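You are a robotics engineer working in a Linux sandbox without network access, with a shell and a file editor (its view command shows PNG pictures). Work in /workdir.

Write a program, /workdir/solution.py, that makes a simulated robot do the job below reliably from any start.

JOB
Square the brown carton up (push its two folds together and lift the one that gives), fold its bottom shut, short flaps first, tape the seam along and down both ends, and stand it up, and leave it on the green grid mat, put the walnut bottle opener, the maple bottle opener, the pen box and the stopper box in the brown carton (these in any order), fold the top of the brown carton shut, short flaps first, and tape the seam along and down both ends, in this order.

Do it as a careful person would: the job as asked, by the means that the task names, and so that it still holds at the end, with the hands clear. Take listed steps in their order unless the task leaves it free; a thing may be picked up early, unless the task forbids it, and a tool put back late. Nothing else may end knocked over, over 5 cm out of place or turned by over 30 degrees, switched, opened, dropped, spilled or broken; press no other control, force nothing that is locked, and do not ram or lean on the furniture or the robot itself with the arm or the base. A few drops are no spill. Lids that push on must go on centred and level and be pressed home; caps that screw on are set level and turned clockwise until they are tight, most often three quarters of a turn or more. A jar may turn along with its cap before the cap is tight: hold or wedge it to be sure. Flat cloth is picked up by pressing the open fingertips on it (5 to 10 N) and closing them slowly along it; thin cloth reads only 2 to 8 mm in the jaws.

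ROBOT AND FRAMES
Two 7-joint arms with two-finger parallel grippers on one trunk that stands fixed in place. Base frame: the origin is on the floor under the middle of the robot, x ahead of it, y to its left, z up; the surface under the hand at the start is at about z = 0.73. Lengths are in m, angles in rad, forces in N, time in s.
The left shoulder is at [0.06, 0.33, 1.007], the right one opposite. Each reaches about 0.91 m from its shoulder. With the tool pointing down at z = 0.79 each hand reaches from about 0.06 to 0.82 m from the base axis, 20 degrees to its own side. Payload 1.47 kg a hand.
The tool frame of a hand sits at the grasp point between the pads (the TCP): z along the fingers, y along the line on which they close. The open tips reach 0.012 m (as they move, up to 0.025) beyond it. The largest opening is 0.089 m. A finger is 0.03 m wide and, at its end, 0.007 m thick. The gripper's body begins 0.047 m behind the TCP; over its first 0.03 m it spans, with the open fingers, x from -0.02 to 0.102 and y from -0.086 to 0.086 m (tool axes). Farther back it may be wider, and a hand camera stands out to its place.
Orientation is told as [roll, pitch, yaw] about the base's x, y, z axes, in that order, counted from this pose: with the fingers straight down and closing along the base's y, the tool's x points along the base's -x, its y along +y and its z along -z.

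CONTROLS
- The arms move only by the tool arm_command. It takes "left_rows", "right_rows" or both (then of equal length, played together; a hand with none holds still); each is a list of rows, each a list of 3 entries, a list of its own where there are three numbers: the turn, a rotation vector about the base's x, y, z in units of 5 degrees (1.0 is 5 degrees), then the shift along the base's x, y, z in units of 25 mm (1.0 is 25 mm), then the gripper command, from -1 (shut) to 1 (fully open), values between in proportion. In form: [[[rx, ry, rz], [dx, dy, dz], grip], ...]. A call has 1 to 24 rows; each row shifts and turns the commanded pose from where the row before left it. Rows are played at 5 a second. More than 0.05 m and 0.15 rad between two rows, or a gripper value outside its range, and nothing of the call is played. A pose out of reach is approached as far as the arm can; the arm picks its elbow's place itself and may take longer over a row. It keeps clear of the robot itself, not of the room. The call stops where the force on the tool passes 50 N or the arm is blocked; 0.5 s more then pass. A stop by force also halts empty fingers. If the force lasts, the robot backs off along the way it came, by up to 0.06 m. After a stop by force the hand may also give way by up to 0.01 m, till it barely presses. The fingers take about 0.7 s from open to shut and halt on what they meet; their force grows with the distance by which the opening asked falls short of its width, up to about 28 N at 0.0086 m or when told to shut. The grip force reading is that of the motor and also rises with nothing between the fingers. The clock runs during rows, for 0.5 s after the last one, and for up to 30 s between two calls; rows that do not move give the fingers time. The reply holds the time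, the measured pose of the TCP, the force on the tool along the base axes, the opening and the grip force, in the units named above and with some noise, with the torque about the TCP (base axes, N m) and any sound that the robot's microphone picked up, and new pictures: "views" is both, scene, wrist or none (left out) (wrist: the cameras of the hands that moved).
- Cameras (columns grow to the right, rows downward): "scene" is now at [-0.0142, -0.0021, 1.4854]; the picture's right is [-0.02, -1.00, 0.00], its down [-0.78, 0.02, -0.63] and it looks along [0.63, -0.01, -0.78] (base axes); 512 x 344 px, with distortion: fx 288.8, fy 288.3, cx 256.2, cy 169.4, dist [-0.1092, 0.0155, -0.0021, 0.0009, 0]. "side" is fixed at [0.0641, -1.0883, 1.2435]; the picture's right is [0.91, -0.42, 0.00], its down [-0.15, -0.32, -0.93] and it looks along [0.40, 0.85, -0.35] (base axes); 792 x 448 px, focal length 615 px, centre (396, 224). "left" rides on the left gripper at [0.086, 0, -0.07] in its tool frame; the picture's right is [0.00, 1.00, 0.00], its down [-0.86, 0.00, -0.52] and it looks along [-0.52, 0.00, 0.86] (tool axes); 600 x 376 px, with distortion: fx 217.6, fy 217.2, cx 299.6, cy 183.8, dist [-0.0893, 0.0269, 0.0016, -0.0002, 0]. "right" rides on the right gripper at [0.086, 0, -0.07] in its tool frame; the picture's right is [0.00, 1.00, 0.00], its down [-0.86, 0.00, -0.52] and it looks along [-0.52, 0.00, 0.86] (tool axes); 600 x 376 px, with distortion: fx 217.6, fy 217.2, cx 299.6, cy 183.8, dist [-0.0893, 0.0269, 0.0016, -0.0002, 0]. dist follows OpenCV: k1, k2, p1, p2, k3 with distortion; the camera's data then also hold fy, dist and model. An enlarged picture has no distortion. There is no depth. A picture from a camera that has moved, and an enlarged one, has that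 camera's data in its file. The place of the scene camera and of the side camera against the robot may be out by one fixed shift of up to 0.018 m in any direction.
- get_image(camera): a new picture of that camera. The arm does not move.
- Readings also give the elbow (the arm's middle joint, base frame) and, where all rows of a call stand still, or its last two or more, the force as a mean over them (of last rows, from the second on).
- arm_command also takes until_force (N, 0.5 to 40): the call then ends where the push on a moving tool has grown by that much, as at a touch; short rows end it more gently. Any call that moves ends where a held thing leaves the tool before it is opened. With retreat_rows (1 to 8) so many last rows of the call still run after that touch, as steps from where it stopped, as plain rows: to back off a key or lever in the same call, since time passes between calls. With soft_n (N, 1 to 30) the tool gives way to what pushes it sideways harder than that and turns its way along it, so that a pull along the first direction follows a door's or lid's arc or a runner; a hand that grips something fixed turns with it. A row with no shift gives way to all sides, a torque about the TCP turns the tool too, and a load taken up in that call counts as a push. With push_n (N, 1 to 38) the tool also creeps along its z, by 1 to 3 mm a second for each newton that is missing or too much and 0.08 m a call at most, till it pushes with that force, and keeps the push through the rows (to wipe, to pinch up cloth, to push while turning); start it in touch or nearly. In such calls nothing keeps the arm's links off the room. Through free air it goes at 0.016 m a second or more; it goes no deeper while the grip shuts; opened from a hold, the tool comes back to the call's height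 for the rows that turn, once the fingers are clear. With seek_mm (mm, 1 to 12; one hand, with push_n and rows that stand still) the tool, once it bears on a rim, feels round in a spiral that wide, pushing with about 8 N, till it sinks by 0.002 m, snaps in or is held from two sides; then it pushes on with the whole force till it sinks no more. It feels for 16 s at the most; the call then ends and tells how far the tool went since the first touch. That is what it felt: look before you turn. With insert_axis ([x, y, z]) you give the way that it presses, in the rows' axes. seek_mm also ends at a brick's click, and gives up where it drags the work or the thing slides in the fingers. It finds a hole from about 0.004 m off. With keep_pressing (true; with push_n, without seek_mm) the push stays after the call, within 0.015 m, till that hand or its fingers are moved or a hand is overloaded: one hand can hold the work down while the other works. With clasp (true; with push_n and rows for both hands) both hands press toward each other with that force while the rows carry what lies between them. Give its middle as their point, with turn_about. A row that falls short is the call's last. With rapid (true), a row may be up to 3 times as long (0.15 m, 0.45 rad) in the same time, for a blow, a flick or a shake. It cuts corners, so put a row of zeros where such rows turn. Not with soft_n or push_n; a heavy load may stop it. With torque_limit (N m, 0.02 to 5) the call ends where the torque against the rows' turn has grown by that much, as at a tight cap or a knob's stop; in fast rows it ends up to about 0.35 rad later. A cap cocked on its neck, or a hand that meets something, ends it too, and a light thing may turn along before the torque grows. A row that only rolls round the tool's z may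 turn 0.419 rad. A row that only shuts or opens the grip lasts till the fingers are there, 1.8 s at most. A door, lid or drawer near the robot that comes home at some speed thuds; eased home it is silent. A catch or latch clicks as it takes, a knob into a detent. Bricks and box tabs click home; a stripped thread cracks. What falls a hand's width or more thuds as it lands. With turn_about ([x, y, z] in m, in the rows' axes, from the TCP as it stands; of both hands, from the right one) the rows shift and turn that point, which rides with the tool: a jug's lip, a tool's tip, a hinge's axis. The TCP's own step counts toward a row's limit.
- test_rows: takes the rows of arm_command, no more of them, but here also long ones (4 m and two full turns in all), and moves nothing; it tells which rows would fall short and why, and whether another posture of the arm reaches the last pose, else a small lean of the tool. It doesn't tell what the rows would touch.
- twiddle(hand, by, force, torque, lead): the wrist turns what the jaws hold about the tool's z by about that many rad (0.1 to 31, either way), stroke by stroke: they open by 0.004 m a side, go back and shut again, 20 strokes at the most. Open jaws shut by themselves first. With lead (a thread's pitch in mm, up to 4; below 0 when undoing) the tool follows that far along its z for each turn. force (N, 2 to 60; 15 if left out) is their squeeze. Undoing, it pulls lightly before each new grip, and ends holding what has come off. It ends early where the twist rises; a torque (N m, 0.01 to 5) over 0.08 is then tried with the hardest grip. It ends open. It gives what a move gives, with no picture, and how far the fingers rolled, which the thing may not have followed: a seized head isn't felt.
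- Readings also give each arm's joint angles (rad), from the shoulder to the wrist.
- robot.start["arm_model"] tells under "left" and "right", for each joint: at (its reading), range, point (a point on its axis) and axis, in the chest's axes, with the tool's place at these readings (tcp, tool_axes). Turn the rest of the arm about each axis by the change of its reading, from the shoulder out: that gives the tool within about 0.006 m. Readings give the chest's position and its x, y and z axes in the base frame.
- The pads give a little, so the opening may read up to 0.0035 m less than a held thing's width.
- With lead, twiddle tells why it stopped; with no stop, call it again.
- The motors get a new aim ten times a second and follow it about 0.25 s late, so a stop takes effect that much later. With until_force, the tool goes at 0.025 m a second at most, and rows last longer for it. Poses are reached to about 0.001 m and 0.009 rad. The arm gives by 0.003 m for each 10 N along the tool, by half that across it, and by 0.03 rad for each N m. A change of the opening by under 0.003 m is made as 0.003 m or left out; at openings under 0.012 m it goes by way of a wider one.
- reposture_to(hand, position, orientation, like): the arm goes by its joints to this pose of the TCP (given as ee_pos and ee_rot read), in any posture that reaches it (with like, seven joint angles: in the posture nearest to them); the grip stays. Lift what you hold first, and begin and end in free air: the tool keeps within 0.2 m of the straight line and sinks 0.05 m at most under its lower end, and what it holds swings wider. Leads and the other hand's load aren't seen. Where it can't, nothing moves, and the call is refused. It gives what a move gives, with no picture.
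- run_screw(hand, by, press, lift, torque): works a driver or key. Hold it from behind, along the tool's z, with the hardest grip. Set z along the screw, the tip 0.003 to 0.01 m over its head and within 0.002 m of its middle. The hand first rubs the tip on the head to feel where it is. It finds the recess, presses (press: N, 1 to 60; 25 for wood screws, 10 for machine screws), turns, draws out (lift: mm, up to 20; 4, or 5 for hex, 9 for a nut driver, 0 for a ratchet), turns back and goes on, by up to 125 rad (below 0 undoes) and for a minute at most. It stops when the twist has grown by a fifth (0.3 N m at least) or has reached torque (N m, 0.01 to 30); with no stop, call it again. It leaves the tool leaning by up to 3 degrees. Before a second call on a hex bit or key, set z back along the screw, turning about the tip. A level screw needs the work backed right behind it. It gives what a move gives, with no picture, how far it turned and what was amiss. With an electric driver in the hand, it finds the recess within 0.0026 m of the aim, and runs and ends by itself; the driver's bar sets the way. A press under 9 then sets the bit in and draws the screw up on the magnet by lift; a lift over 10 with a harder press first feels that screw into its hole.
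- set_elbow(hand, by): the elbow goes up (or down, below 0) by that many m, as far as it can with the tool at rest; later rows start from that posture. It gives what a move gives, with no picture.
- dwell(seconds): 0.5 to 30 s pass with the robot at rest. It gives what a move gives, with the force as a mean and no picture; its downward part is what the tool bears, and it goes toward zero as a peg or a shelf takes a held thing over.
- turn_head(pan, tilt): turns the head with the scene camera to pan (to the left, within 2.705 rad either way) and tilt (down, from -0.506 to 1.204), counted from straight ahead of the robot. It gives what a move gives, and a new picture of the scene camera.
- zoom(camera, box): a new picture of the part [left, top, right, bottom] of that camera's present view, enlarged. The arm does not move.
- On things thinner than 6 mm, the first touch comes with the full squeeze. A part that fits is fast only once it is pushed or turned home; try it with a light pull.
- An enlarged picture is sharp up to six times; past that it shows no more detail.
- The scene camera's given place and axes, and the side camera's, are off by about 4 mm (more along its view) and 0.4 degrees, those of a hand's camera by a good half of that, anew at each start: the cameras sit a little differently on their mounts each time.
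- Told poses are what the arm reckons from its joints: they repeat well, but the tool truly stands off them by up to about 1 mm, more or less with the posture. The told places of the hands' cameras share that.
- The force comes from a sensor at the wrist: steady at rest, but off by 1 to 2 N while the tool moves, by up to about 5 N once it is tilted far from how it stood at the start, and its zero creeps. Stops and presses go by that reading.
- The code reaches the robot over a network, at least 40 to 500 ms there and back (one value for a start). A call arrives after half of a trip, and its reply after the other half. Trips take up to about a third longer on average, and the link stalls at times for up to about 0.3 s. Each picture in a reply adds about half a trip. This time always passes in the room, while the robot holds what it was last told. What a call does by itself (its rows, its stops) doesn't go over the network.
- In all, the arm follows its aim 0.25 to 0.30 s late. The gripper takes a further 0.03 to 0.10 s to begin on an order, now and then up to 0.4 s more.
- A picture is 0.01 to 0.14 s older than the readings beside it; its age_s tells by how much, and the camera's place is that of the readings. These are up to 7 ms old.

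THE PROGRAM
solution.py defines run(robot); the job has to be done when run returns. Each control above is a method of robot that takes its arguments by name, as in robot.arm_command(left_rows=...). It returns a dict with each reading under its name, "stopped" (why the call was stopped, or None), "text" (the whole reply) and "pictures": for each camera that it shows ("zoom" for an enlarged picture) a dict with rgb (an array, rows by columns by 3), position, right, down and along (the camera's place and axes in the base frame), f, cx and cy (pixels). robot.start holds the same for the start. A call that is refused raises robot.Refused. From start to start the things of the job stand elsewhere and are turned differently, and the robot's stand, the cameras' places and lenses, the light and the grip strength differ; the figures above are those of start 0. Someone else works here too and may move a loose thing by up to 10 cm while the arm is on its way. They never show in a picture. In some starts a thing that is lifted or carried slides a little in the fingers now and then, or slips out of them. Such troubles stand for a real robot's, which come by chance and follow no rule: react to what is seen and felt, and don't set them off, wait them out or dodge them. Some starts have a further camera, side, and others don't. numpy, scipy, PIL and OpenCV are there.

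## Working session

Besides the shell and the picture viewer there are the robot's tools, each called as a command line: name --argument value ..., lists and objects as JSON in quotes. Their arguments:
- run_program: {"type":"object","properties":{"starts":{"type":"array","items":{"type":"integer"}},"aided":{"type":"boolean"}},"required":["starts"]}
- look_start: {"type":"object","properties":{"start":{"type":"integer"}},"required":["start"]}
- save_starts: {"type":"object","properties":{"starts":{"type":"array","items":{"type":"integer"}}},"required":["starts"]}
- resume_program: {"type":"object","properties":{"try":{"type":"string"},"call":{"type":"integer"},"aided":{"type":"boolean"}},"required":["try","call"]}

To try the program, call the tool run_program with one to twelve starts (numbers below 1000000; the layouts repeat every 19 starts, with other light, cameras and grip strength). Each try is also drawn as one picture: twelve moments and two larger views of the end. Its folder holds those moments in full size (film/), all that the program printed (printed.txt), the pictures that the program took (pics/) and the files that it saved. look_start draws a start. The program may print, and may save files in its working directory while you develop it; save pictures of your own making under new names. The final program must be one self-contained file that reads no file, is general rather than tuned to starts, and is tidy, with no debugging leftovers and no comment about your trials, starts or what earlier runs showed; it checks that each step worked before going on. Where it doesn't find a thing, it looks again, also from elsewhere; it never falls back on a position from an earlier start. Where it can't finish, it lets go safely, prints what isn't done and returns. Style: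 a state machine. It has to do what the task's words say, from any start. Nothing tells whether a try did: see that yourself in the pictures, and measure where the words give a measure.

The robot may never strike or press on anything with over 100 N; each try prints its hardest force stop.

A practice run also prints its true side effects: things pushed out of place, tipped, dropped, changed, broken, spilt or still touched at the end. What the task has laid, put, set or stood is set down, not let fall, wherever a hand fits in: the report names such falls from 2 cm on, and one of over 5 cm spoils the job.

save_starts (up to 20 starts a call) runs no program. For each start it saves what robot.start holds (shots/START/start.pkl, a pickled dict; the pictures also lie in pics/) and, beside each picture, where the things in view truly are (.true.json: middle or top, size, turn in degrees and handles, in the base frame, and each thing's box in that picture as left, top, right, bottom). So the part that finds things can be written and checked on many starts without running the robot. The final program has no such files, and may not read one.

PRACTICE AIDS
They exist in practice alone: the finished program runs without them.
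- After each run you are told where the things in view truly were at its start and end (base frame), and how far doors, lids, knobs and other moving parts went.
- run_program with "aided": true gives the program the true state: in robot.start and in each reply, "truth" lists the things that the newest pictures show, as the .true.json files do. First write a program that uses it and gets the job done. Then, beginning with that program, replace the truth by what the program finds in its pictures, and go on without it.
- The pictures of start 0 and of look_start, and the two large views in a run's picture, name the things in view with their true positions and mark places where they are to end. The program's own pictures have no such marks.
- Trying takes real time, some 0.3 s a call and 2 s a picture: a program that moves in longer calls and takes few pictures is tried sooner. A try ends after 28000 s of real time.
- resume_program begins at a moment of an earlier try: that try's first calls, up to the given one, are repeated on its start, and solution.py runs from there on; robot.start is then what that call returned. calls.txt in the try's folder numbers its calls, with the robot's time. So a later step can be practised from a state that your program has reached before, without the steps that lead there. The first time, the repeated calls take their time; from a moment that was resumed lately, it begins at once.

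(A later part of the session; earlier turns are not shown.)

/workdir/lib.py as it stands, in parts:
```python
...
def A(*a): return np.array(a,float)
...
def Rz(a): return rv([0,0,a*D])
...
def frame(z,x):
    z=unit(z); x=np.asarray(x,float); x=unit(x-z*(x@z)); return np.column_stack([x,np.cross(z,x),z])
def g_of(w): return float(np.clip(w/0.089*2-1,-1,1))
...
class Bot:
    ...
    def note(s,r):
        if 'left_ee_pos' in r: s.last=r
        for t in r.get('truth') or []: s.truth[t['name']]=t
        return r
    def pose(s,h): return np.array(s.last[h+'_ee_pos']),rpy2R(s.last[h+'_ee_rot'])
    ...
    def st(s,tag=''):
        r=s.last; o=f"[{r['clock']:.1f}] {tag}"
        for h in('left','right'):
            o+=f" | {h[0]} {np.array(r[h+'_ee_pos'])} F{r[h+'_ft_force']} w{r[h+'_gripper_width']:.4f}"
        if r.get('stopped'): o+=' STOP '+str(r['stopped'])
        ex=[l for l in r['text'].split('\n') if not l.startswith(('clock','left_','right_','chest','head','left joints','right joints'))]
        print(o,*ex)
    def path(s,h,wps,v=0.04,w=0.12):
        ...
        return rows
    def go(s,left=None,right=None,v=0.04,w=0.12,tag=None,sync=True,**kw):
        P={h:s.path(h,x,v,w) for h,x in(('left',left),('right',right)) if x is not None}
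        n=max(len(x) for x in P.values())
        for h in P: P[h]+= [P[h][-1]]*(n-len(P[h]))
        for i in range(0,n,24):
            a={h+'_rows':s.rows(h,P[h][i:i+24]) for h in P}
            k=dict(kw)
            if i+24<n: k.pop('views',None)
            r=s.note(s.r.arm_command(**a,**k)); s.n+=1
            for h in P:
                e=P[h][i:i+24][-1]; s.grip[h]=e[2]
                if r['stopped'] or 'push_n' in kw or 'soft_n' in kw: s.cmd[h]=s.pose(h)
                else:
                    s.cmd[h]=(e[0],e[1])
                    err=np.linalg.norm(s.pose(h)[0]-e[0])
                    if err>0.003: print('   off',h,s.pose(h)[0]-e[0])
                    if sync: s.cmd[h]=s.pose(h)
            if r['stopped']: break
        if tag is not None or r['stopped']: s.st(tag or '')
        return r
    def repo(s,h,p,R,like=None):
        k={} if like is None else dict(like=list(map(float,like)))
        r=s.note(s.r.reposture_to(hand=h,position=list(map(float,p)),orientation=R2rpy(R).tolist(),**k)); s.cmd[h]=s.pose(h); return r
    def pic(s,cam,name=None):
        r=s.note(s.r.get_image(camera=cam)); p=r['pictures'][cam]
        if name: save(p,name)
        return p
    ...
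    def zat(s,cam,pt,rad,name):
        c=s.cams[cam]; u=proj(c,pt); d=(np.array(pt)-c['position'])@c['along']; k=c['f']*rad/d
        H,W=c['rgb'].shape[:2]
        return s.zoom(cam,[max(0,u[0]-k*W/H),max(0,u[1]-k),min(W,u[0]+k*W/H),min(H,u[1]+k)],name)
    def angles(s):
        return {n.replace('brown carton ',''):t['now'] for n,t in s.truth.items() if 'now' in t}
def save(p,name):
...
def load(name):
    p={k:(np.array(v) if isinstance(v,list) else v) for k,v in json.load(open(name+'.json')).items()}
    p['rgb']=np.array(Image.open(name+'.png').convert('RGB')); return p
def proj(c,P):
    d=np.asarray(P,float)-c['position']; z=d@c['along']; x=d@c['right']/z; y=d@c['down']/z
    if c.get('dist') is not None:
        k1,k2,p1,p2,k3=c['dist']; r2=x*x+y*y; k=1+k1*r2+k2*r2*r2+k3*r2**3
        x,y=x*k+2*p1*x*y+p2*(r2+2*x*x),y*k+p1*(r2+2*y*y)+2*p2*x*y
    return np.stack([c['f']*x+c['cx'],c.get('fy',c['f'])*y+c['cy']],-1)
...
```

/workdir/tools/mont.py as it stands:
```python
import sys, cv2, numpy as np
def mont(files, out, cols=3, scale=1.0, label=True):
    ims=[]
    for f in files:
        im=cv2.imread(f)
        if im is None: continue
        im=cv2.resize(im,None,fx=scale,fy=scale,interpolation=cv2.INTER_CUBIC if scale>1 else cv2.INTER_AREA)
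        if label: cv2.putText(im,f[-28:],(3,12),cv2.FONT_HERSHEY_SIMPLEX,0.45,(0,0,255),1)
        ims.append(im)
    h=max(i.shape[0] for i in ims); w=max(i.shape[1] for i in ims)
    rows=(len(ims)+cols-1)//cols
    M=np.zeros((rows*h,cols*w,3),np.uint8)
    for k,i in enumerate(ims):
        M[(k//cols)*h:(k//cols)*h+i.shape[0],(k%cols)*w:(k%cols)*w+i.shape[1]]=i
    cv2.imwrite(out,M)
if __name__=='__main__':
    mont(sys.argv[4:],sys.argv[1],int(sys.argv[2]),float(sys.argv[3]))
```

run_program --starts '[10]' --aided true

```text
start 10: the program ran to its end; ended at 32 s after 22 calls; force stops 0; side effects: none; picture: runs/003_start10/film.png
truly, at the start (base frame, m): brown carton middle [0.488, 0.015, 0.732], turned -90.0 degrees; green grid mat top [0.488, -0.06, 0.73], turned -90.0 degrees; walnut bottle opener middle [0.431, 0.193, 0.741], turned 74.0 degrees; brown carton inside top [0.446, 0.015, 0.808], turned -90.0 degrees; maple bottle opener middle [0.408, 0.33, 0.741], turned 25.0 degrees; pen box middle [0.553, 0.255, 0.743], turned -180.0 degrees; stopper box middle [0.658, 0.238, 0.749], turned -25.0 degrees; brown carton back wall middle [0.488, -0.135, 0.741], turned to 178.0 degrees (shut 90.0, open 0.0); brown carton back bottom flap middle [0.402, -0.135, 0.741], turned to 0.0 degrees (shut 90.0, open 0.0); brown carton back top flap middle [0.574, -0.135, 0.741], turned to 0.0 degrees (shut 90.0, open 0.0); brown carton front bottom flap middle [0.402, 0.015, 0.732], turned to 0.0 degrees (shut 90.0, open 0.0); brown carton left wall middle [0.488, 0.05, 0.738], turned to 2.0 degrees (shut 90.0, open 0.0); brown carton left bottom flap middle [0.406, 0.05, 0.738], turned to 0.0 degrees (shut 90.0, open 0.0); brown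 carton front top flap middle [0.574, 0.015, 0.732], turned to 0.0 degrees (shut 90.0, open 0.0); brown carton left top flap middle [0.57, 0.05, 0.738], turned to 0.0 degrees (shut 90.0, open 0.0); red tape gun middle [0.512, -0.373, 0.759], turned 5.0 degrees
truly, at the end (base frame, m): brown carton middle [0.488, 0.015, 0.732], turned -90.0 degrees; green grid mat top [0.488, -0.06, 0.73], turned -90.0 degrees; walnut bottle opener middle [0.431, 0.193, 0.741], turned 74.0 degrees; brown carton inside top [0.446, 0.015, 0.808], turned -90.0 degrees; maple bottle opener middle [0.408, 0.33, 0.741], turned 25.0 degrees; pen box middle [0.553, 0.255, 0.743], turned -180.0 degrees; stopper box middle [0.658, 0.238, 0.749], turned -25.0 degrees; red tape gun middle [0.512, -0.373, 0.759], turned 5.0 degrees; brown carton back wall middle [0.488, -0.135, 0.741], turned to 178.0 degrees (shut 90.0, open 0.0); brown carton back bottom flap middle [0.402, -0.135, 0.741], turned to 0.0 degrees (shut 90.0, open 0.0); brown carton back top flap middle [0.574, -0.135, 0.741], turned to 0.0 degrees (shut 90.0, open 0.0); catcher bottom middle [0.538, 0.777, 0.762], turned -90.0 degrees; brown carton left wall middle [0.488, 0.05, 0.738], turned to 2.0 degrees (shut 90.0, open 0.0); brown carton left top flap middle [0.57, 0.05, 0.738], turned to 0.0 degrees (shut 90.0, open 0.0); brown carton left bottom flap middle [0.406, 0.05, 0.738], turned to 0.0 degrees (shut 90.0, open 0.0)
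truly, parts that move: brown carton back wall turns from 90 (shut) to 0 (open) degrees: 178 at the start, 178 to 178 on the way, 178 at the end; brown carton back bottom flap turns from 90 (shut) to 0 (open) degrees: 0 at the start, 0 to 0 on the way, 0 at the end; brown carton back top flap turns from 90 (shut) to 0 (open) degrees: 0 at the start, 0 to 0 on the way, 0 at the end; brown carton front bottom flap turns from 90 (shut) to 0 (open) degrees: 0 at the start, 0 to 0 on the way, 0 at the end; brown carton left wall turns from 90 (shut) to 0 (open) degrees: 2 at the start, 2 to 2 on the way, 2 at the end; brown carton left bottom flap turns from 90 (shut) to 0 (open) degrees: 0 at the start, 0 to 0 on the way, 0 at the end; brown carton front top flap turns from 90 (shut) to 0 (open) degrees: 0 at the start, 0 to 0 on the way, 0 at the end; brown carton left top flap turns from 90 (shut) to 0 (open) degrees: 0 at the start, 0 to 0 on the way, 0 at the end
, 'yaw': 5.0, 'tilt': 0, 'foot_top_z': [0.73, 0.788], 'handles': [[0.42, -0.398, 0.759]]}
[2.4] top | l [0.4918 0.4112 0.9623] F[-0.1, 0.6, -0.5] w0.0888 | r [ 0.549  -0.3727  0.9545] F[1.4, 0.0, -1.7] w0.0888
   off right [-0.0501  0.0004  0.0378]
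[5.8] top2 | l [0.492  0.411  0.9624] F[-0.2, 0.1, 0.0] w0.0888 | r [ 0.6293 -0.3726  0.8924] F[0.8, 0.1, -1.6] w0.0888 right hand out of reach, approached as far as the arm can: row 4 (row 4: joint 7 at its end (1 is at the shoulder); short by 0.03 m and 0.0 rad)
   off right [-0.0145 -0.0493  0.0304]
[9.0] l1 | l [0.4917 0.4115 0.9623] F[0.0, 0.1, 0.1] w0.0888 | r [ 0.6349 -0.3461  0.8756] F[1.0, 0.9, -1.4] w0.0888 right hand out of reach, approached as far as the arm can: row 3 (row 3: joint 7 at its end (1 is at the shoulder); short by 0.007 m and 0.052 rad)
   off right [-0.0131  0.0745  0.0224]
[12.2] r1 | l [0.4919 0.4109 0.9623] F[0.0, 0.0, -0.3] w0.0888 | r [ 0.6363 -0.3747  0.8676] F[0.7, -0.9, -1.6] w0.0888 right hand out of reach, approached as far as the arm can: row 3 (row 3: joint 7 at its end (1 is at the shoulder); short by 0.007 m and 0.07 rad)
[20.2] shut | l [0.4919 0.4113 0.9623] F[0.0, 0.4, -0.3] w0.0888 | r [ 0.45   -0.4497  0.9501] F[-0.2, -0.3, -0.5] w0.0000
[25.0] turn | l [0.492  0.4113 0.9622] F[0.3, 0.6, 0.2] w0.0888 | r [ 0.4498 -0.4497  0.9499] F[0.2, -0.5, -0.1] w0.0000
[28.3] half | l [0.4919 0.4113 0.9623] F[0.3, 0.4, 0.0] w0.0888 | r [ 0.4496 -0.4494  0.95  ] F[0.1, -0.4, 0.0] w0.0443
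[31.5] open | l [0.4919 0.4113 0.9623] F[0.3, 0.4, 0.0] w0.0888 | r [ 0.4496 -0.4494  0.95  ] F[0.1, -0.4, -0.1] w0.0888
clock: 31.5
left_ee_pos: [0.4919, 0.4113, 0.9623]
left_ee_rot: [-0.002, 0.0, 0.002]
left_ft_force: [0.3, 0.4, 0.0]
left_mean force: [0.25, 0.43, 0.0]
left_ft_torque: [-0.06, 0.03, 0.0]
left_gripper_width: 0.0888
left_gripper_force: 0.0
left_joint angles: [-0.798, -0.112, 0.59, 2.157, 0.072, 1.079, 2.899]
left_elbow: [0.089, 0.317, 1.3029]
right_ee_pos: [0.4496, -0.4494, 0.95]
right_ee_rot: [0.003, -0.002, -1.742]
right_ft_force: [0.1, -0.4, -0.1]
right_mean force: [0.13, -0.49, -0.1]
right_ft_torque: [0.07, 0.02, 0.0]
right_gripper_width: 0.0888
right_gripper_force: 0.0
right_joint angles: [-1.899, 0.911, 1.92, 2.225, -0.855, 1.408, -1.011]
right_elbow: [0.0362, -0.5549, 1.2009]
right joints allow a turn about the tool's z of: [4.538, -2.269]
chest position: [-0.0001, -0.0001, 1.0069]
chest axes: [[1.0, 0.0, 0.0], [0.0, 1.0, 0.0], [0.0, 0.0, 1.0]]
head pan, tilt: [0.054, 0.953]
```

```bash
cd /workdir; R=runs/003_start10; python3 tools/mont.py tmp/m1.png 3 1 $R/top.png $R/topz.png $R/top2.png $R/top2z.png $R/l1.png $R/l1z.png $R/r1.png $R/r1z.png;  python3 tools/mont.py tmp/m2.png 3 0.8 $R/g_*.png
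```

```text
(no output)
```

View /workdir/tmp/m1.png

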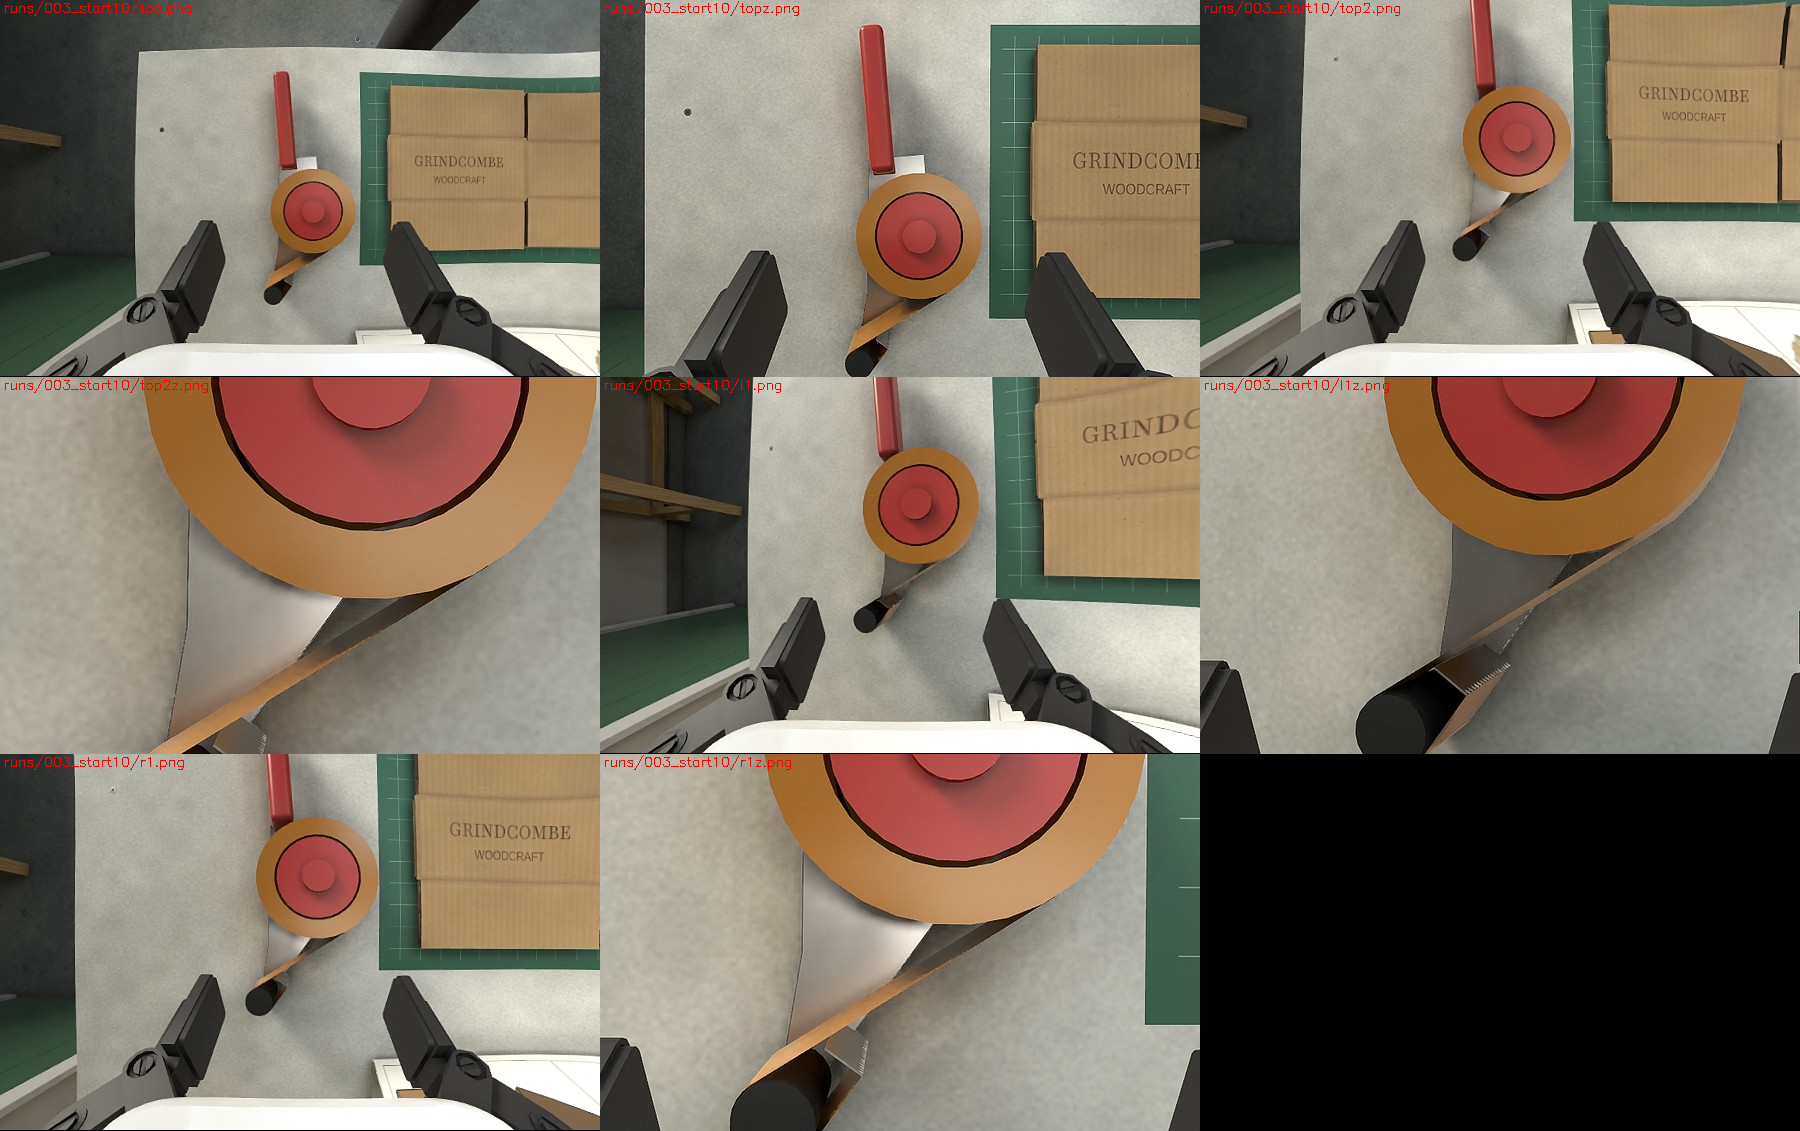

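View /workdir/tmp/m2.png

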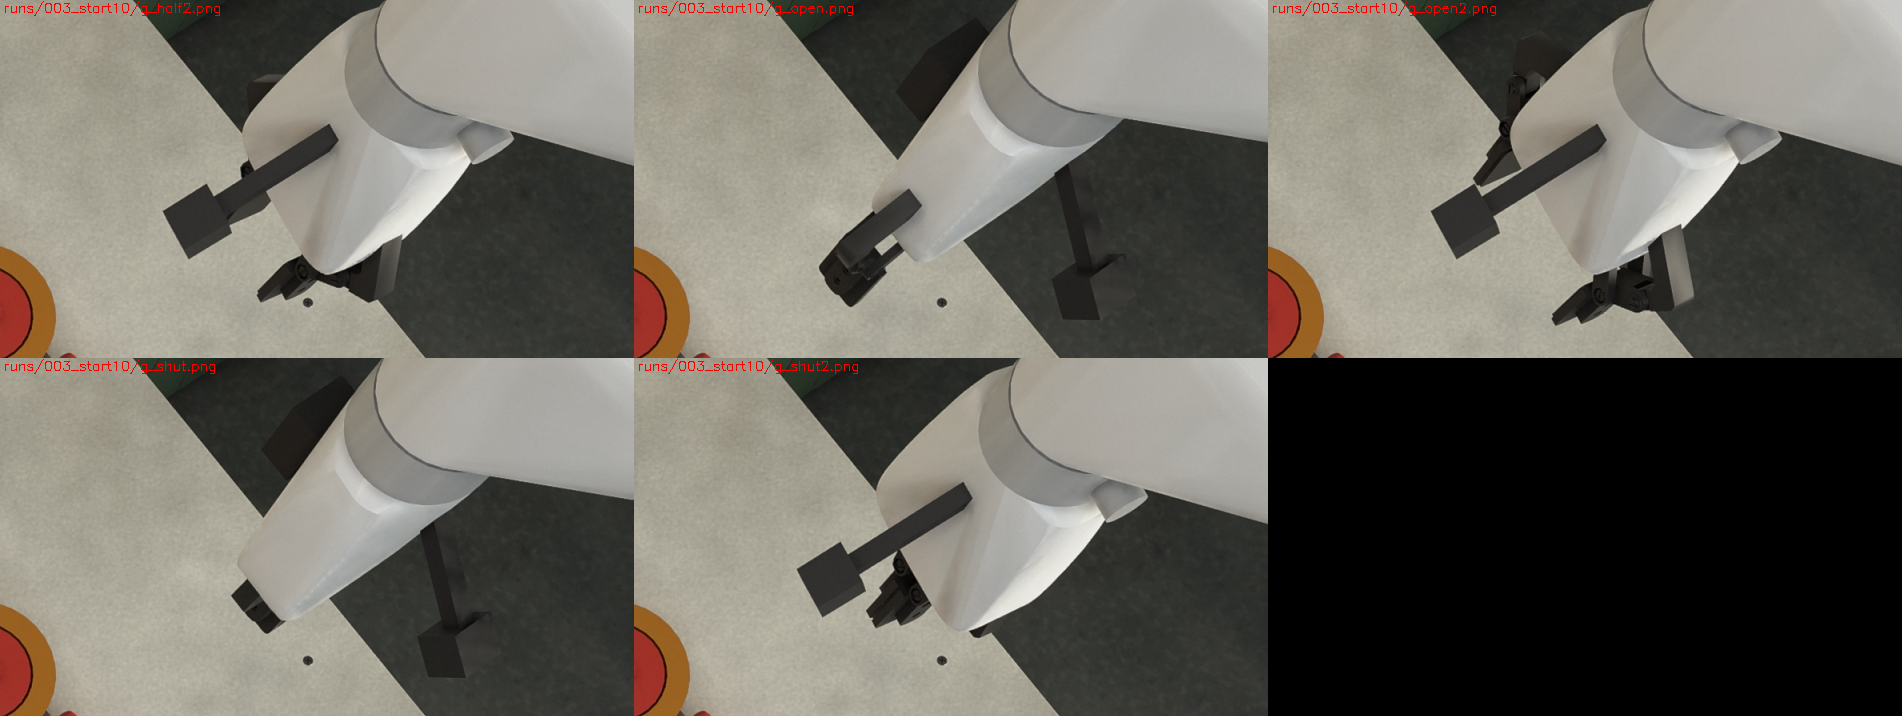

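```bash
cd /workdir; cat > tools/rect.py <<'E'
import sys; sys.path.insert(0,'/workdir')
from lib import *
def rect(c,o,ex,ey,xr,yr,res=0.0005,grid=0.01):
    xs=np.arange(xr[0],xr[1],res); ys=np.arange(yr[1],yr[0],-res)
    X,Y=np.meshgrid(xs,ys); P=o+X[...,None]*ex+Y[...,None]*ey
    uv=proj(c,P).astype(np.float32)-0.5
    im=cv2.remap(c['rgb'],uv[...,0],uv[...,1],cv2.INTER_CUBIC)[...,::-1].copy()
    if grid:
        ov=im.copy()
        for x in np.arange(np.ceil(xr[0]/grid)*grid,xr[1],grid):
            i=int(round((x-xr[0])/res)); cv2.line(ov,(i,0),(i,im.shape[0]),(255,255,0),1); cv2.putText(im,'%d'%round(x*1000),(i,10),0,0.33,(255,0,0),1)
        for y in np.arange(np.ceil(yr[0]/grid)*grid,yr[1],grid):
            i=int(round((yr[1]-y)/res)); cv2.line(ov,(0,i),(im.shape[1],i),(255,255,0),1); cv2.putText(im,'%d'%round(y*1000),(0,i),0,0.33,(255,0,0),1)
        im=cv2.addWeighted(im,0.75,ov,0.25,0)
    return im
E
python3 - <<'E'
import sys; sys.path.insert(0,'/workdir/tools')
from rect import *
R=Rz(5); o=A(0.512,-0.373,0)
ims=[rect(load('runs/003_start10/topz'),o+A(0,0,0.783),R[:,0],R[:,1],(-0.17,0.17),(-0.08,0.08),0.00025),
rect(load('runs/003_start10/l1z'),o+A(0,0,0.783),R[:,0],R[:,1],(-0.17,0.17),(-0.08,0.08),0.00025)]
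cv2.imwrite('tmp/m1.png',np.vstack(ims))
E
```

```text
(no output)
```

View /workdir/tmp/m1.png

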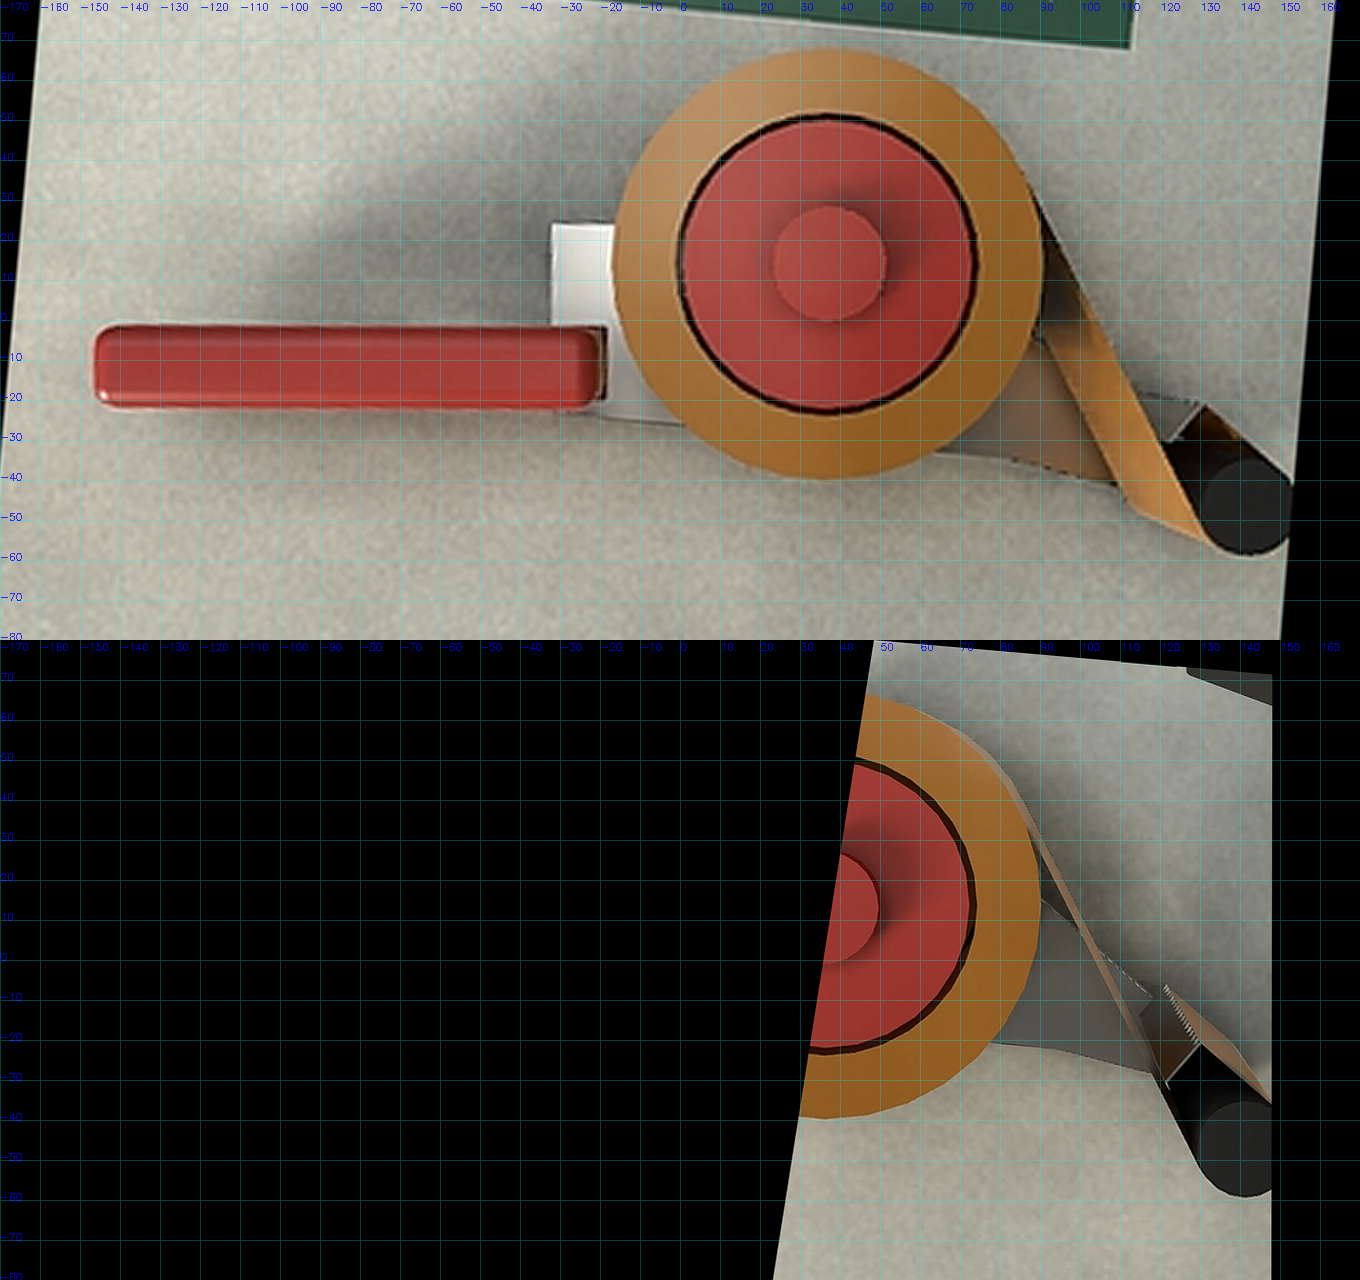

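```bash
cd /workdir
cat > solution.py <<'E'
import sys; sys.path.insert(0,'/workdir')
from lib import *
def run(robot):
    b=Bot(robot); b.cams=robot.start['pictures']
    t=b.truth['brown carton']; c=A(*t['centre'][:2],0.73); Ry_=Rz(t['yaw']+90); ex,ey,ez=Ry_.T
    Apt=c+0.11*ey; B=c-0.11*ey; C=B-0.15*ey
    RL=frame(-ez,ey); RR=frame(-ez,-ey)
    b.repo('left',Apt+0.04*ey+0.2*ez,RL); b.repo('right',C-0.04*ey+0.2*ez,RR)
    g=g_of(0.05)
    b.go(left=[(Apt+0.03*ey+0.04*ez,RL,g)],right=[(C-0.03*ey+0.04*ez,RR,g)],tag='above')
    print(b.last['left_joint angles'],b.last['right_joint angles'])
    b.go(left=[(Apt+0.03*ey+0.01*ez,)],v=0.002,until_force=3,tag='tl')
    b.go(right=[(C-0.03*ey+0.01*ez,)],v=0.002,until_force=3,tag='tr')
    zl=b.pose('left')[0][2]-0.73+0.002; zr=b.pose('right')[0][2]-0.73+0.002
    b.go(left=[(Apt+0.03*ey+zl*ez,),(Apt+0.016*ey+zl*ez,)],right=[(C-0.03*ey+zr*ez,),(C-0.02*ey+zr*ez,)],v=0.005,tag='near')
    b.zat('side',c-0.075*ey+0.06*ez,0.16,'s0')
    b.go(right=[(C-0.005*ey+zr*ez,)],v=0.001,until_force=6,tag='pinch')
    p0=b.pose('right')[0]
    for a in [2,4,8,12,20,30,45,60,75,90]:
        b.go(right=[(p0+0.15*(1-np.cos(a*D))*ey+0.15*np.sin(a*D)*ez,)],v=0.004,tag=f'a{a}')
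        if a in(8,30,60,90): b.zat('side',c-0.075*ey+0.06*ez,0.16,f's{a}')
        print(b.angles())
    b.go(right=[(b.pose('right')[0]-0.1*ey,)],v=0.005,tag='back')
    b.zat('side',c-0.075*ey+0.06*ez,0.16,f'sz'); print(b.angles())
E
```

```text
(no output)
```

run_program --starts '[0]' --aided true

```text
start 0: the program ran to its end; ended at 56 s after 24 calls; force stops 0; side effects: none; picture: runs/004_start0/film.png
truly, at the start (base frame, m): brown carton middle [0.532, -0.108, 0.732], turned -69.0 degrees; green grid mat top [0.588, -0.16, 0.73], turned -90.0 degrees; walnut bottle opener middle [0.511, 0.105, 0.741], turned 102.0 degrees; brown carton inside top [0.493, -0.123, 0.808], turned -69.0 degrees; maple bottle opener middle [0.489, 0.262, 0.741], turned -11.0 degrees; pen box middle [0.639, 0.276, 0.743], turned 44.0 degrees; stopper box middle [0.688, 0.111, 0.749], turned 45.0 degrees; brown carton back bottom flap middle [0.506, -0.279, 0.741], turned to 0.0 degrees (shut 90.0, open 0.0); brown carton right bottom flap middle [0.522, -0.31, 0.734], turned to -0.0 degrees (shut 90.0, open 0.0); brown carton back wall middle [0.586, -0.247, 0.741], turned to 178.0 degrees (shut 90.0, open 0.0); brown carton front bottom flap middle [0.452, -0.139, 0.732], turned to 0.0 degrees (shut 90.0, open 0.0); brown carton left bottom flap middle [0.443, -0.105, 0.738], turned to 0.0 degrees (shut 90.0, open 0.0); brown carton right wall middle [0.599, -0.28, 0.734], turned to 2.0 degrees (shut 90.0, open 0.0); brown carton left wall middle [0.52, -0.075, 0.738], turned to 2.0 degrees (shut 90.0, open 0.0); brown carton back top flap middle [0.667, -0.216, 0.741], turned to 0.0 degrees (shut 90.0, open 0.0); brown carton right top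 flap middle [0.676, -0.25, 0.734], turned to -0.0 degrees (shut 90.0, open 0.0)
truly, at the end (base frame, m): brown carton middle [0.532, -0.106, 0.732], turned -69.0 degrees; green grid mat top [0.588, -0.16, 0.73], turned -90.0 degrees; walnut bottle opener middle [0.511, 0.105, 0.741], turned 102.0 degrees; brown carton inside top [0.492, -0.121, 0.808], turned -69.0 degrees; maple bottle opener middle [0.489, 0.262, 0.741], turned -11.0 degrees; pen box middle [0.639, 0.276, 0.743], turned 44.0 degrees; stopper box middle [0.688, 0.111, 0.749], turned 45.0 degrees; brown carton left wall middle [0.519, -0.073, 0.738], turned to 2.0 degrees (shut 90.0, open 0.0); brown carton left bottom flap middle [0.442, -0.102, 0.738], turned to 0.0 degrees (shut 90.0, open 0.0); brown carton left top flap middle [0.596, -0.043, 0.738], turned to 0.0 degrees (shut 90.0, open 0.0); brown carton front bottom flap middle [0.451, -0.137, 0.732], turned to 0.0 degrees (shut 90.0, open 0.0); brown carton front top flap middle [0.612, -0.075, 0.732], turned to 0.0 degrees (shut 90.0, open 0.0); brown carton right wall middle [0.598, -0.279, 0.734], turned to 2.0 degrees (shut 90.0, open 0.0); brown carton back wall middle [0.585, -0.246, 0.741], turned to 178.0 degrees (shut 90.0, open 0.0); brown carton right bottom flap middle [0.521, -0.308, 0.734], turned to -0.0 degrees (shut 90.0, open 0.0); brown carton right top flap middle [0.675, -0.249, 0.734], turned to -0.0 degrees (shut 90.0, open 0.0)
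truly, parts that move: brown carton back bottom flap turns from 90 (shut) to 0 (open) degrees: 0 at the start, 0 to 0 on the way, 0 at the end; brown carton right bottom flap turns from 90 (shut) to 0 (open) degrees: -0 at the start, -0 to -0 on the way, -0 at the end; brown carton back wall turns from 90 (shut) to 0 (open) degrees: 178 at the start, 178 to 178 on the way, 178 at the end; brown carton front bottom flap turns from 90 (shut) to 0 (open) degrees: 0 at the start, 0 to 0 on the way, 0 at the end; brown carton left bottom flap turns from 90 (shut) to 0 (open) degrees: 0 at the start, 0 to 0 on the way, 0 at the end; brown carton right wall turns from 90 (shut) to 0 (open) degrees: 2 at the start, 2 to 2 on the way, 2 at the end; brown carton left wall turns from 90 (shut) to 0 (open) degrees: 2 at the start, 2 to 2 on the way, 2 at the end; brown carton back top flap turns from 90 (shut) to 0 (open) degrees: 0 at the start, 0 to 0 on the way, 0 at the end
1, -0.4] w0.0499
{'back bottom flap': 0.0, 'right bottom flap': -0.0, 'back wall': 178.0, 'front bottom flap': 0.0, 'left bottom flap': 0.0, 'right wall': 2.0, 'left wall': 2.0, 'back top flap': 0.0, 'right top flap': -0.0, 'left top flap': 0.0, 'front top flap': 0.0}
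[36.3] a30 | l [0.4867 0.0112 0.7544] F[0.2, 0.4, -0.3] w0.0499 | r [ 0.623  -0.3445  0.8301] F[0.3, -0.1, -0.1] w0.0499
{'back bottom flap': 0.0, 'right bottom flap': -0.0, 'back wall': 178.0, 'front bottom flap': 0.0, 'left bottom flap': 0.0, 'right wall': 2.0, 'left wall': 2.0, 'back top flap': 0.0, 'right top flap': -0.0, 'left top flap': 0.0, 'front top flap': 0.0}
[39.9] a45 | l [0.4867 0.0111 0.7544] F[0.1, 0.5, -0.1] w0.0499 | r [ 0.6142 -0.3216  0.8609] F[0.4, 0.1, -0.1] w0.0499
{'back bottom flap': 0.0, 'right bottom flap': -0.0, 'back wall': 178.0, 'front bottom flap': 0.0, 'left bottom flap': 0.0, 'right wall': 2.0, 'left wall': 2.0, 'back top flap': 0.0, 'right top flap': -0.0, 'left top flap': 0.0, 'front top flap': 0.0}
[42.8] a60 | l [0.4867 0.0111 0.7544] F[0.1, 0.4, 0.1] w0.0499 | r [ 0.6027 -0.292   0.8856] F[-0.3, -0.1, 0.1] w0.0499
{'back bottom flap': 0.0, 'right bottom flap': -0.0, 'back wall': 178.0, 'front bottom flap': 0.0, 'left bottom flap': 0.0, 'right wall': 2.0, 'left wall': 2.0, 'back top flap': 0.0, 'right top flap': -0.0, 'left top flap': 0.0, 'front top flap': 0.0}
[46.4] a75 | l [0.4867 0.0112 0.7544] F[0.1, 0.5, 0.4] w0.0499 | r [ 0.5897 -0.2591  0.9004] F[0.2, -0.3, 0.2] w0.0499
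{'back bottom flap': 0.0, 'right bottom flap': -0.0, 'back wall': 178.0, 'front bottom flap': 0.0, 'left bottom flap': 0.0, 'right wall': 2.0, 'left wall': 2.0, 'back top flap': 0.0, 'right top flap': -0.0, 'left top flap': 0.0, 'front top flap': 0.0}
[49.3] a90 | l [0.4867 0.0112 0.7544] F[0.2, 0.7, 0.5] w0.0499 | r [ 0.5763 -0.2239  0.9053] F[-0.1, 0.0, -0.1] w0.0499
{'back bottom flap': 0.0, 'right bottom flap': -0.0, 'back wall': 178.0, 'front bottom flap': 0.0, 'left bottom flap': 0.0, 'right wall': 2.0, 'left wall': 2.0, 'back top flap': 0.0, 'right top flap': -0.0, 'left top flap': 0.0, 'front top flap': 0.0}
[54.9] back | l [0.4867 0.0111 0.7544] F[0.1, 0.6, 0.4] w0.0499 | r [ 0.6122 -0.3173  0.9054] F[0.0, 0.1, 0.5] w0.0499
{'back bottom flap': 0.0, 'right bottom flap': -0.0, 'back wall': 178.0, 'front bottom flap': 0.0, 'left bottom flap': 0.0, 'right wall': 2.0, 'left wall': 2.0, 'back top flap': 0.0, 'right top flap': -0.0, 'left top flap': 0.0, 'front top flap': 0.0}
```

```bash
cd /workdir; R=runs/004_start0; grep -v '^{' $R/printed.txt | head -20; python3 tools/mont.py tmp/m1.png 2 1 $R/s0.png $R/s8.png
```

```text
[13.4] above | l [0.4829 0.0226 0.77  ] F[0.2, 0.0, 0.3] w0.0499 | r [ 0.6361 -0.3788  0.7705] F[0.2, 0.2, 0.1] w0.0499
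[1.374, 0.651, -0.796, 1.991, 0.66, 0.778, 2.122] [0.41, 0.71, -0.572, 1.761, 0.506, 0.817, 0.798]
[16.4] tl | l [0.4813 0.0232 0.7528] F[0.1, 0.9, 0.6] w0.0499 | r [ 0.6355 -0.3787  0.7704] F[-0.2, 0.0, -0.1] w0.0499 STOP stopped in row 11 (left hand): the force on the tool changed by as much as was asked; the commanded pose now lies on the row's line, as far along as the tool got stopped in row 11 (left hand): the force on the tool changed by as much as was asked; the commanded pose now lies on the row's line, as far along as the tool got
[19.7] tr | l [0.4812 0.0222 0.7528] F[0.2, 0.7, 0.1] w0.0499 | r [ 0.636  -0.3791  0.7534] F[-0.3, -0.1, 0.9] w0.0499 STOP stopped in row 12 (right hand): the force on the tool changed by as much as was asked; the commanded pose now lies on the row's line, as far along as the tool got stopped in row 12 (right hand): the force on the tool changed by as much as was asked; the commanded pose now lies on the row's line, as far along as the tool got
[21.4] near | l [0.4871 0.0084 0.7545] F[0.3, 0.4, -0.2] w0.0499 | r [ 0.6316 -0.369   0.7553] F[0.1, -0.1, -0.3] w0.0499
[25.6] pinch | l [0.4866 0.0113 0.7544] F[-0.4, 1.7, 0.1] w0.0499 | r [ 0.6296 -0.3627  0.7554] F[0.0, -1.0, -0.1] w0.0499 STOP stopped in row 13 (right hand): the force on the tool changed by as much as was asked; the commanded pose now lies on the row's line, as far along as the tool got stopped in row 13 (right hand): the force on the tool changed by as much as was asked; the commanded pose now lies on the row's line, as far along as the tool got
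[26.9] a2 | l [0.4867 0.0111 0.7544] F[0.1, 0.8, -0.4] w0.0499 | r [ 0.6299 -0.3624  0.7605] F[0.1, -0.7, -0.3] w0.0499
[28.2] a4 | l [0.4866 0.0113 0.7543] F[0.2, 0.9, -0.5] w0.0499 | r [ 0.6286 -0.3627  0.7658] F[0.3, -0.8, -0.2] w0.0499
[29.7] a8 | l [0.4867 0.0111 0.7544] F[0.1, 0.6, -0.4] w0.0499 | r [ 0.6302 -0.361   0.7767] F[0.2, 0.0, -0.3] w0.0499
[31.9] a12 | l [0.4867 0.0111 0.7544] F[0.3, 0.4, -0.5] w0.0499 | r [ 0.628  -0.3596  0.7858] F[0.1, 0.1, -0.6] w0.0499
[34.0] a20 | l [0.4867 0.0112 0.7544] F[0.2, 0.4, -0.5] w0.0499 | r [ 0.6256 -0.3539  0.8074] F[0.2, -0.1, -0.4] w0.0499
[36.3] a30 | l [0.4867 0.0112 0.7544] F[0.2, 0.4, -0.3] w0.0499 | r [ 0.623  -0.3445  0.8301] F[0.3, -0.1, -0.1] w0.0499
[39.9] a45 | l [0.4867 0.0111 0.7544] F[0.1, 0.5, -0.1] w0.0499 | r [ 0.6142 -0.3216  0.8609] F[0.4, 0.1, -0.1] w0.0499
[42.8] a60 | l [0.4867 0.0111 0.7544] F[0.1, 0.4, 0.1] w0.0499 | r [ 0.6027 -0.292   0.8856] F[-0.3, -0.1, 0.1] w0.0499
[46.4] a75 | l [0.4867 0.0112 0.7544] F[0.1, 0.5, 0.4] w0.0499 | r [ 0.5897 -0.2591  0.9004] F[0.2, -0.3, 0.2] w0.0499
[49.3] a90 | l [0.4867 0.0112 0.7544] F[0.2, 0.7, 0.5] w0.0499 | r [ 0.5763 -0.2239  0.9053] F[-0.1, 0.0, -0.1] w0.0499
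[54.9] back | l [0.4867 0.0111 0.7544] F[0.1, 0.6, 0.4] w0.0499 | r [ 0.6122 -0.3173  0.9054] F[0.0, 0.1, 0.5] w0.0499
```

View /workdir/tmp/m1.png

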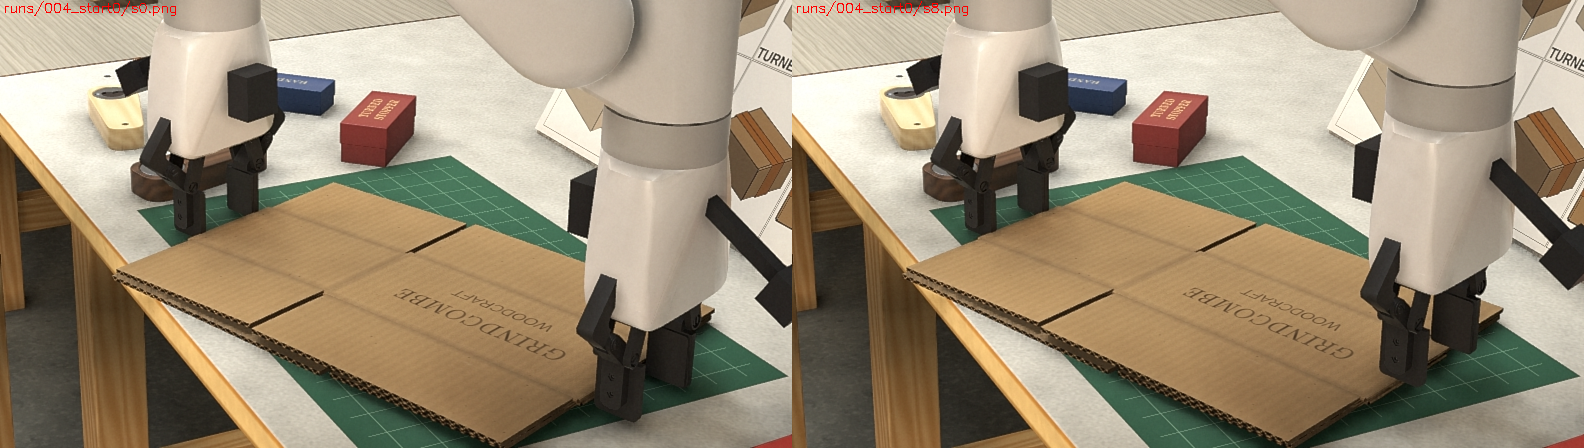

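```bash
cd /workdir; python3 - <<'E'
s=open('lib.py').read()
s=s.replace("""        if r.get('stopped'): o+=' STOP '+str(r['stopped'])
        ex=[l for l in r['text'].split('\\n') if not l.startswith(('clock','left_','right_','chest','head','left joints','right joints'))]""","""        ex=[l[:150].replace('the force on the tool changed by as much as was asked; the commanded pose now lies on the row','touch')[:110] for l in r['text'].split('\\n') if not l.startswith(('clock','left_','right_','chest','head','left joints','right joints'))]""")
s=s.replace("sync=True","sync=False")
s=s.replace("""        return {n.replace('brown carton ',''):t['now'] for n,t in s.truth.items() if 'now' in t}""","""        return ' '.join(''.join(w[0] for w in n.split()[2:])+'=%d'%t['now']+('' if n in s.seen else '?') for n,t in sorted(s.truth.items()) if 'now' in t and (t['now'] or n not in s.seen))+' c=%s'%[s.truth['brown carton'].get(k) for k in('centre','yaw','tilt')]""")
s=s.replace("""        for t in r.get('truth') or []: s.truth[t['name']]=t""","""        s.seen=[t['name'] for t in r.get('truth') or []]
        for t in r.get('truth') or []: s.truth[t['name']]=t""")
s=s.replace("if err>0.003:","if err>0.006:")
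open('lib.py','w').write(s)
E
cat > solution.py <<'E'
import sys; sys.path.insert(0,'/workdir')
from lib import *
def run(robot):
    b=Bot(robot); b.cams=robot.start['pictures']
    t=b.truth['brown carton']; c=A(*t['centre'][:2],0.73); Ry_=Rz(t['yaw']+90); ex,ey,ez=Ry_.T
    Apt=c+0.11*ey; B=c-0.11*ey; C=B-0.15*ey
    RL=frame(-ez,ey); RR=frame(-ez,-ey)
    b.repo('left',Apt+0.04*ey+0.2*ez,RL); b.repo('right',C-0.04*ey+0.2*ez,RR)
    g=g_of(0.05)
    b.go(left=[(Apt+0.03*ey+0.04*ez,RL,g)],right=[(C-0.03*ey+0.04*ez,RR,g)],tag='above')
    zl=zr=0.025
    b.go(left=[(Apt+0.03*ey+zl*ez,),(Apt+0.018*ey+zl*ez,)],right=[(C-0.03*ey+zr*ez,),(C-0.02*ey+zr*ez,)],v=0.005,tag='near')
    b.go(right=[(C-0.005*ey+zr*ez,)],v=0.001,until_force=4,tag='pinch')
    for i in range(3):
        b.go(right=[(b.cmd['right'][0]+0.001*ey,)],tag='pre')
    b.go(right=[(None,None,None,5)],tag='hold')
    p0=b.cmd['right'][0]
    for a in [1,2,4,8,12,20,30,45,60,75,90]:
        b.go(right=[(p0+0.15*(1-np.cos(a*D))*ey+0.15*np.sin(a*D)*ez,)],v=0.004,tag=f'a{a}')
        if a in(8,30,60,90): b.zat('side',c-0.075*ey+0.06*ez,0.16,f's{a}')
        print(b.angles())
    b.go(right=[(b.pose('right')[0]-0.1*ey,)],v=0.005,tag='back')
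    b.zat('side',c-0.075*ey+0.06*ez,0.16,f'sz'); print(b.angles())
E
```

```text
(no output)
```

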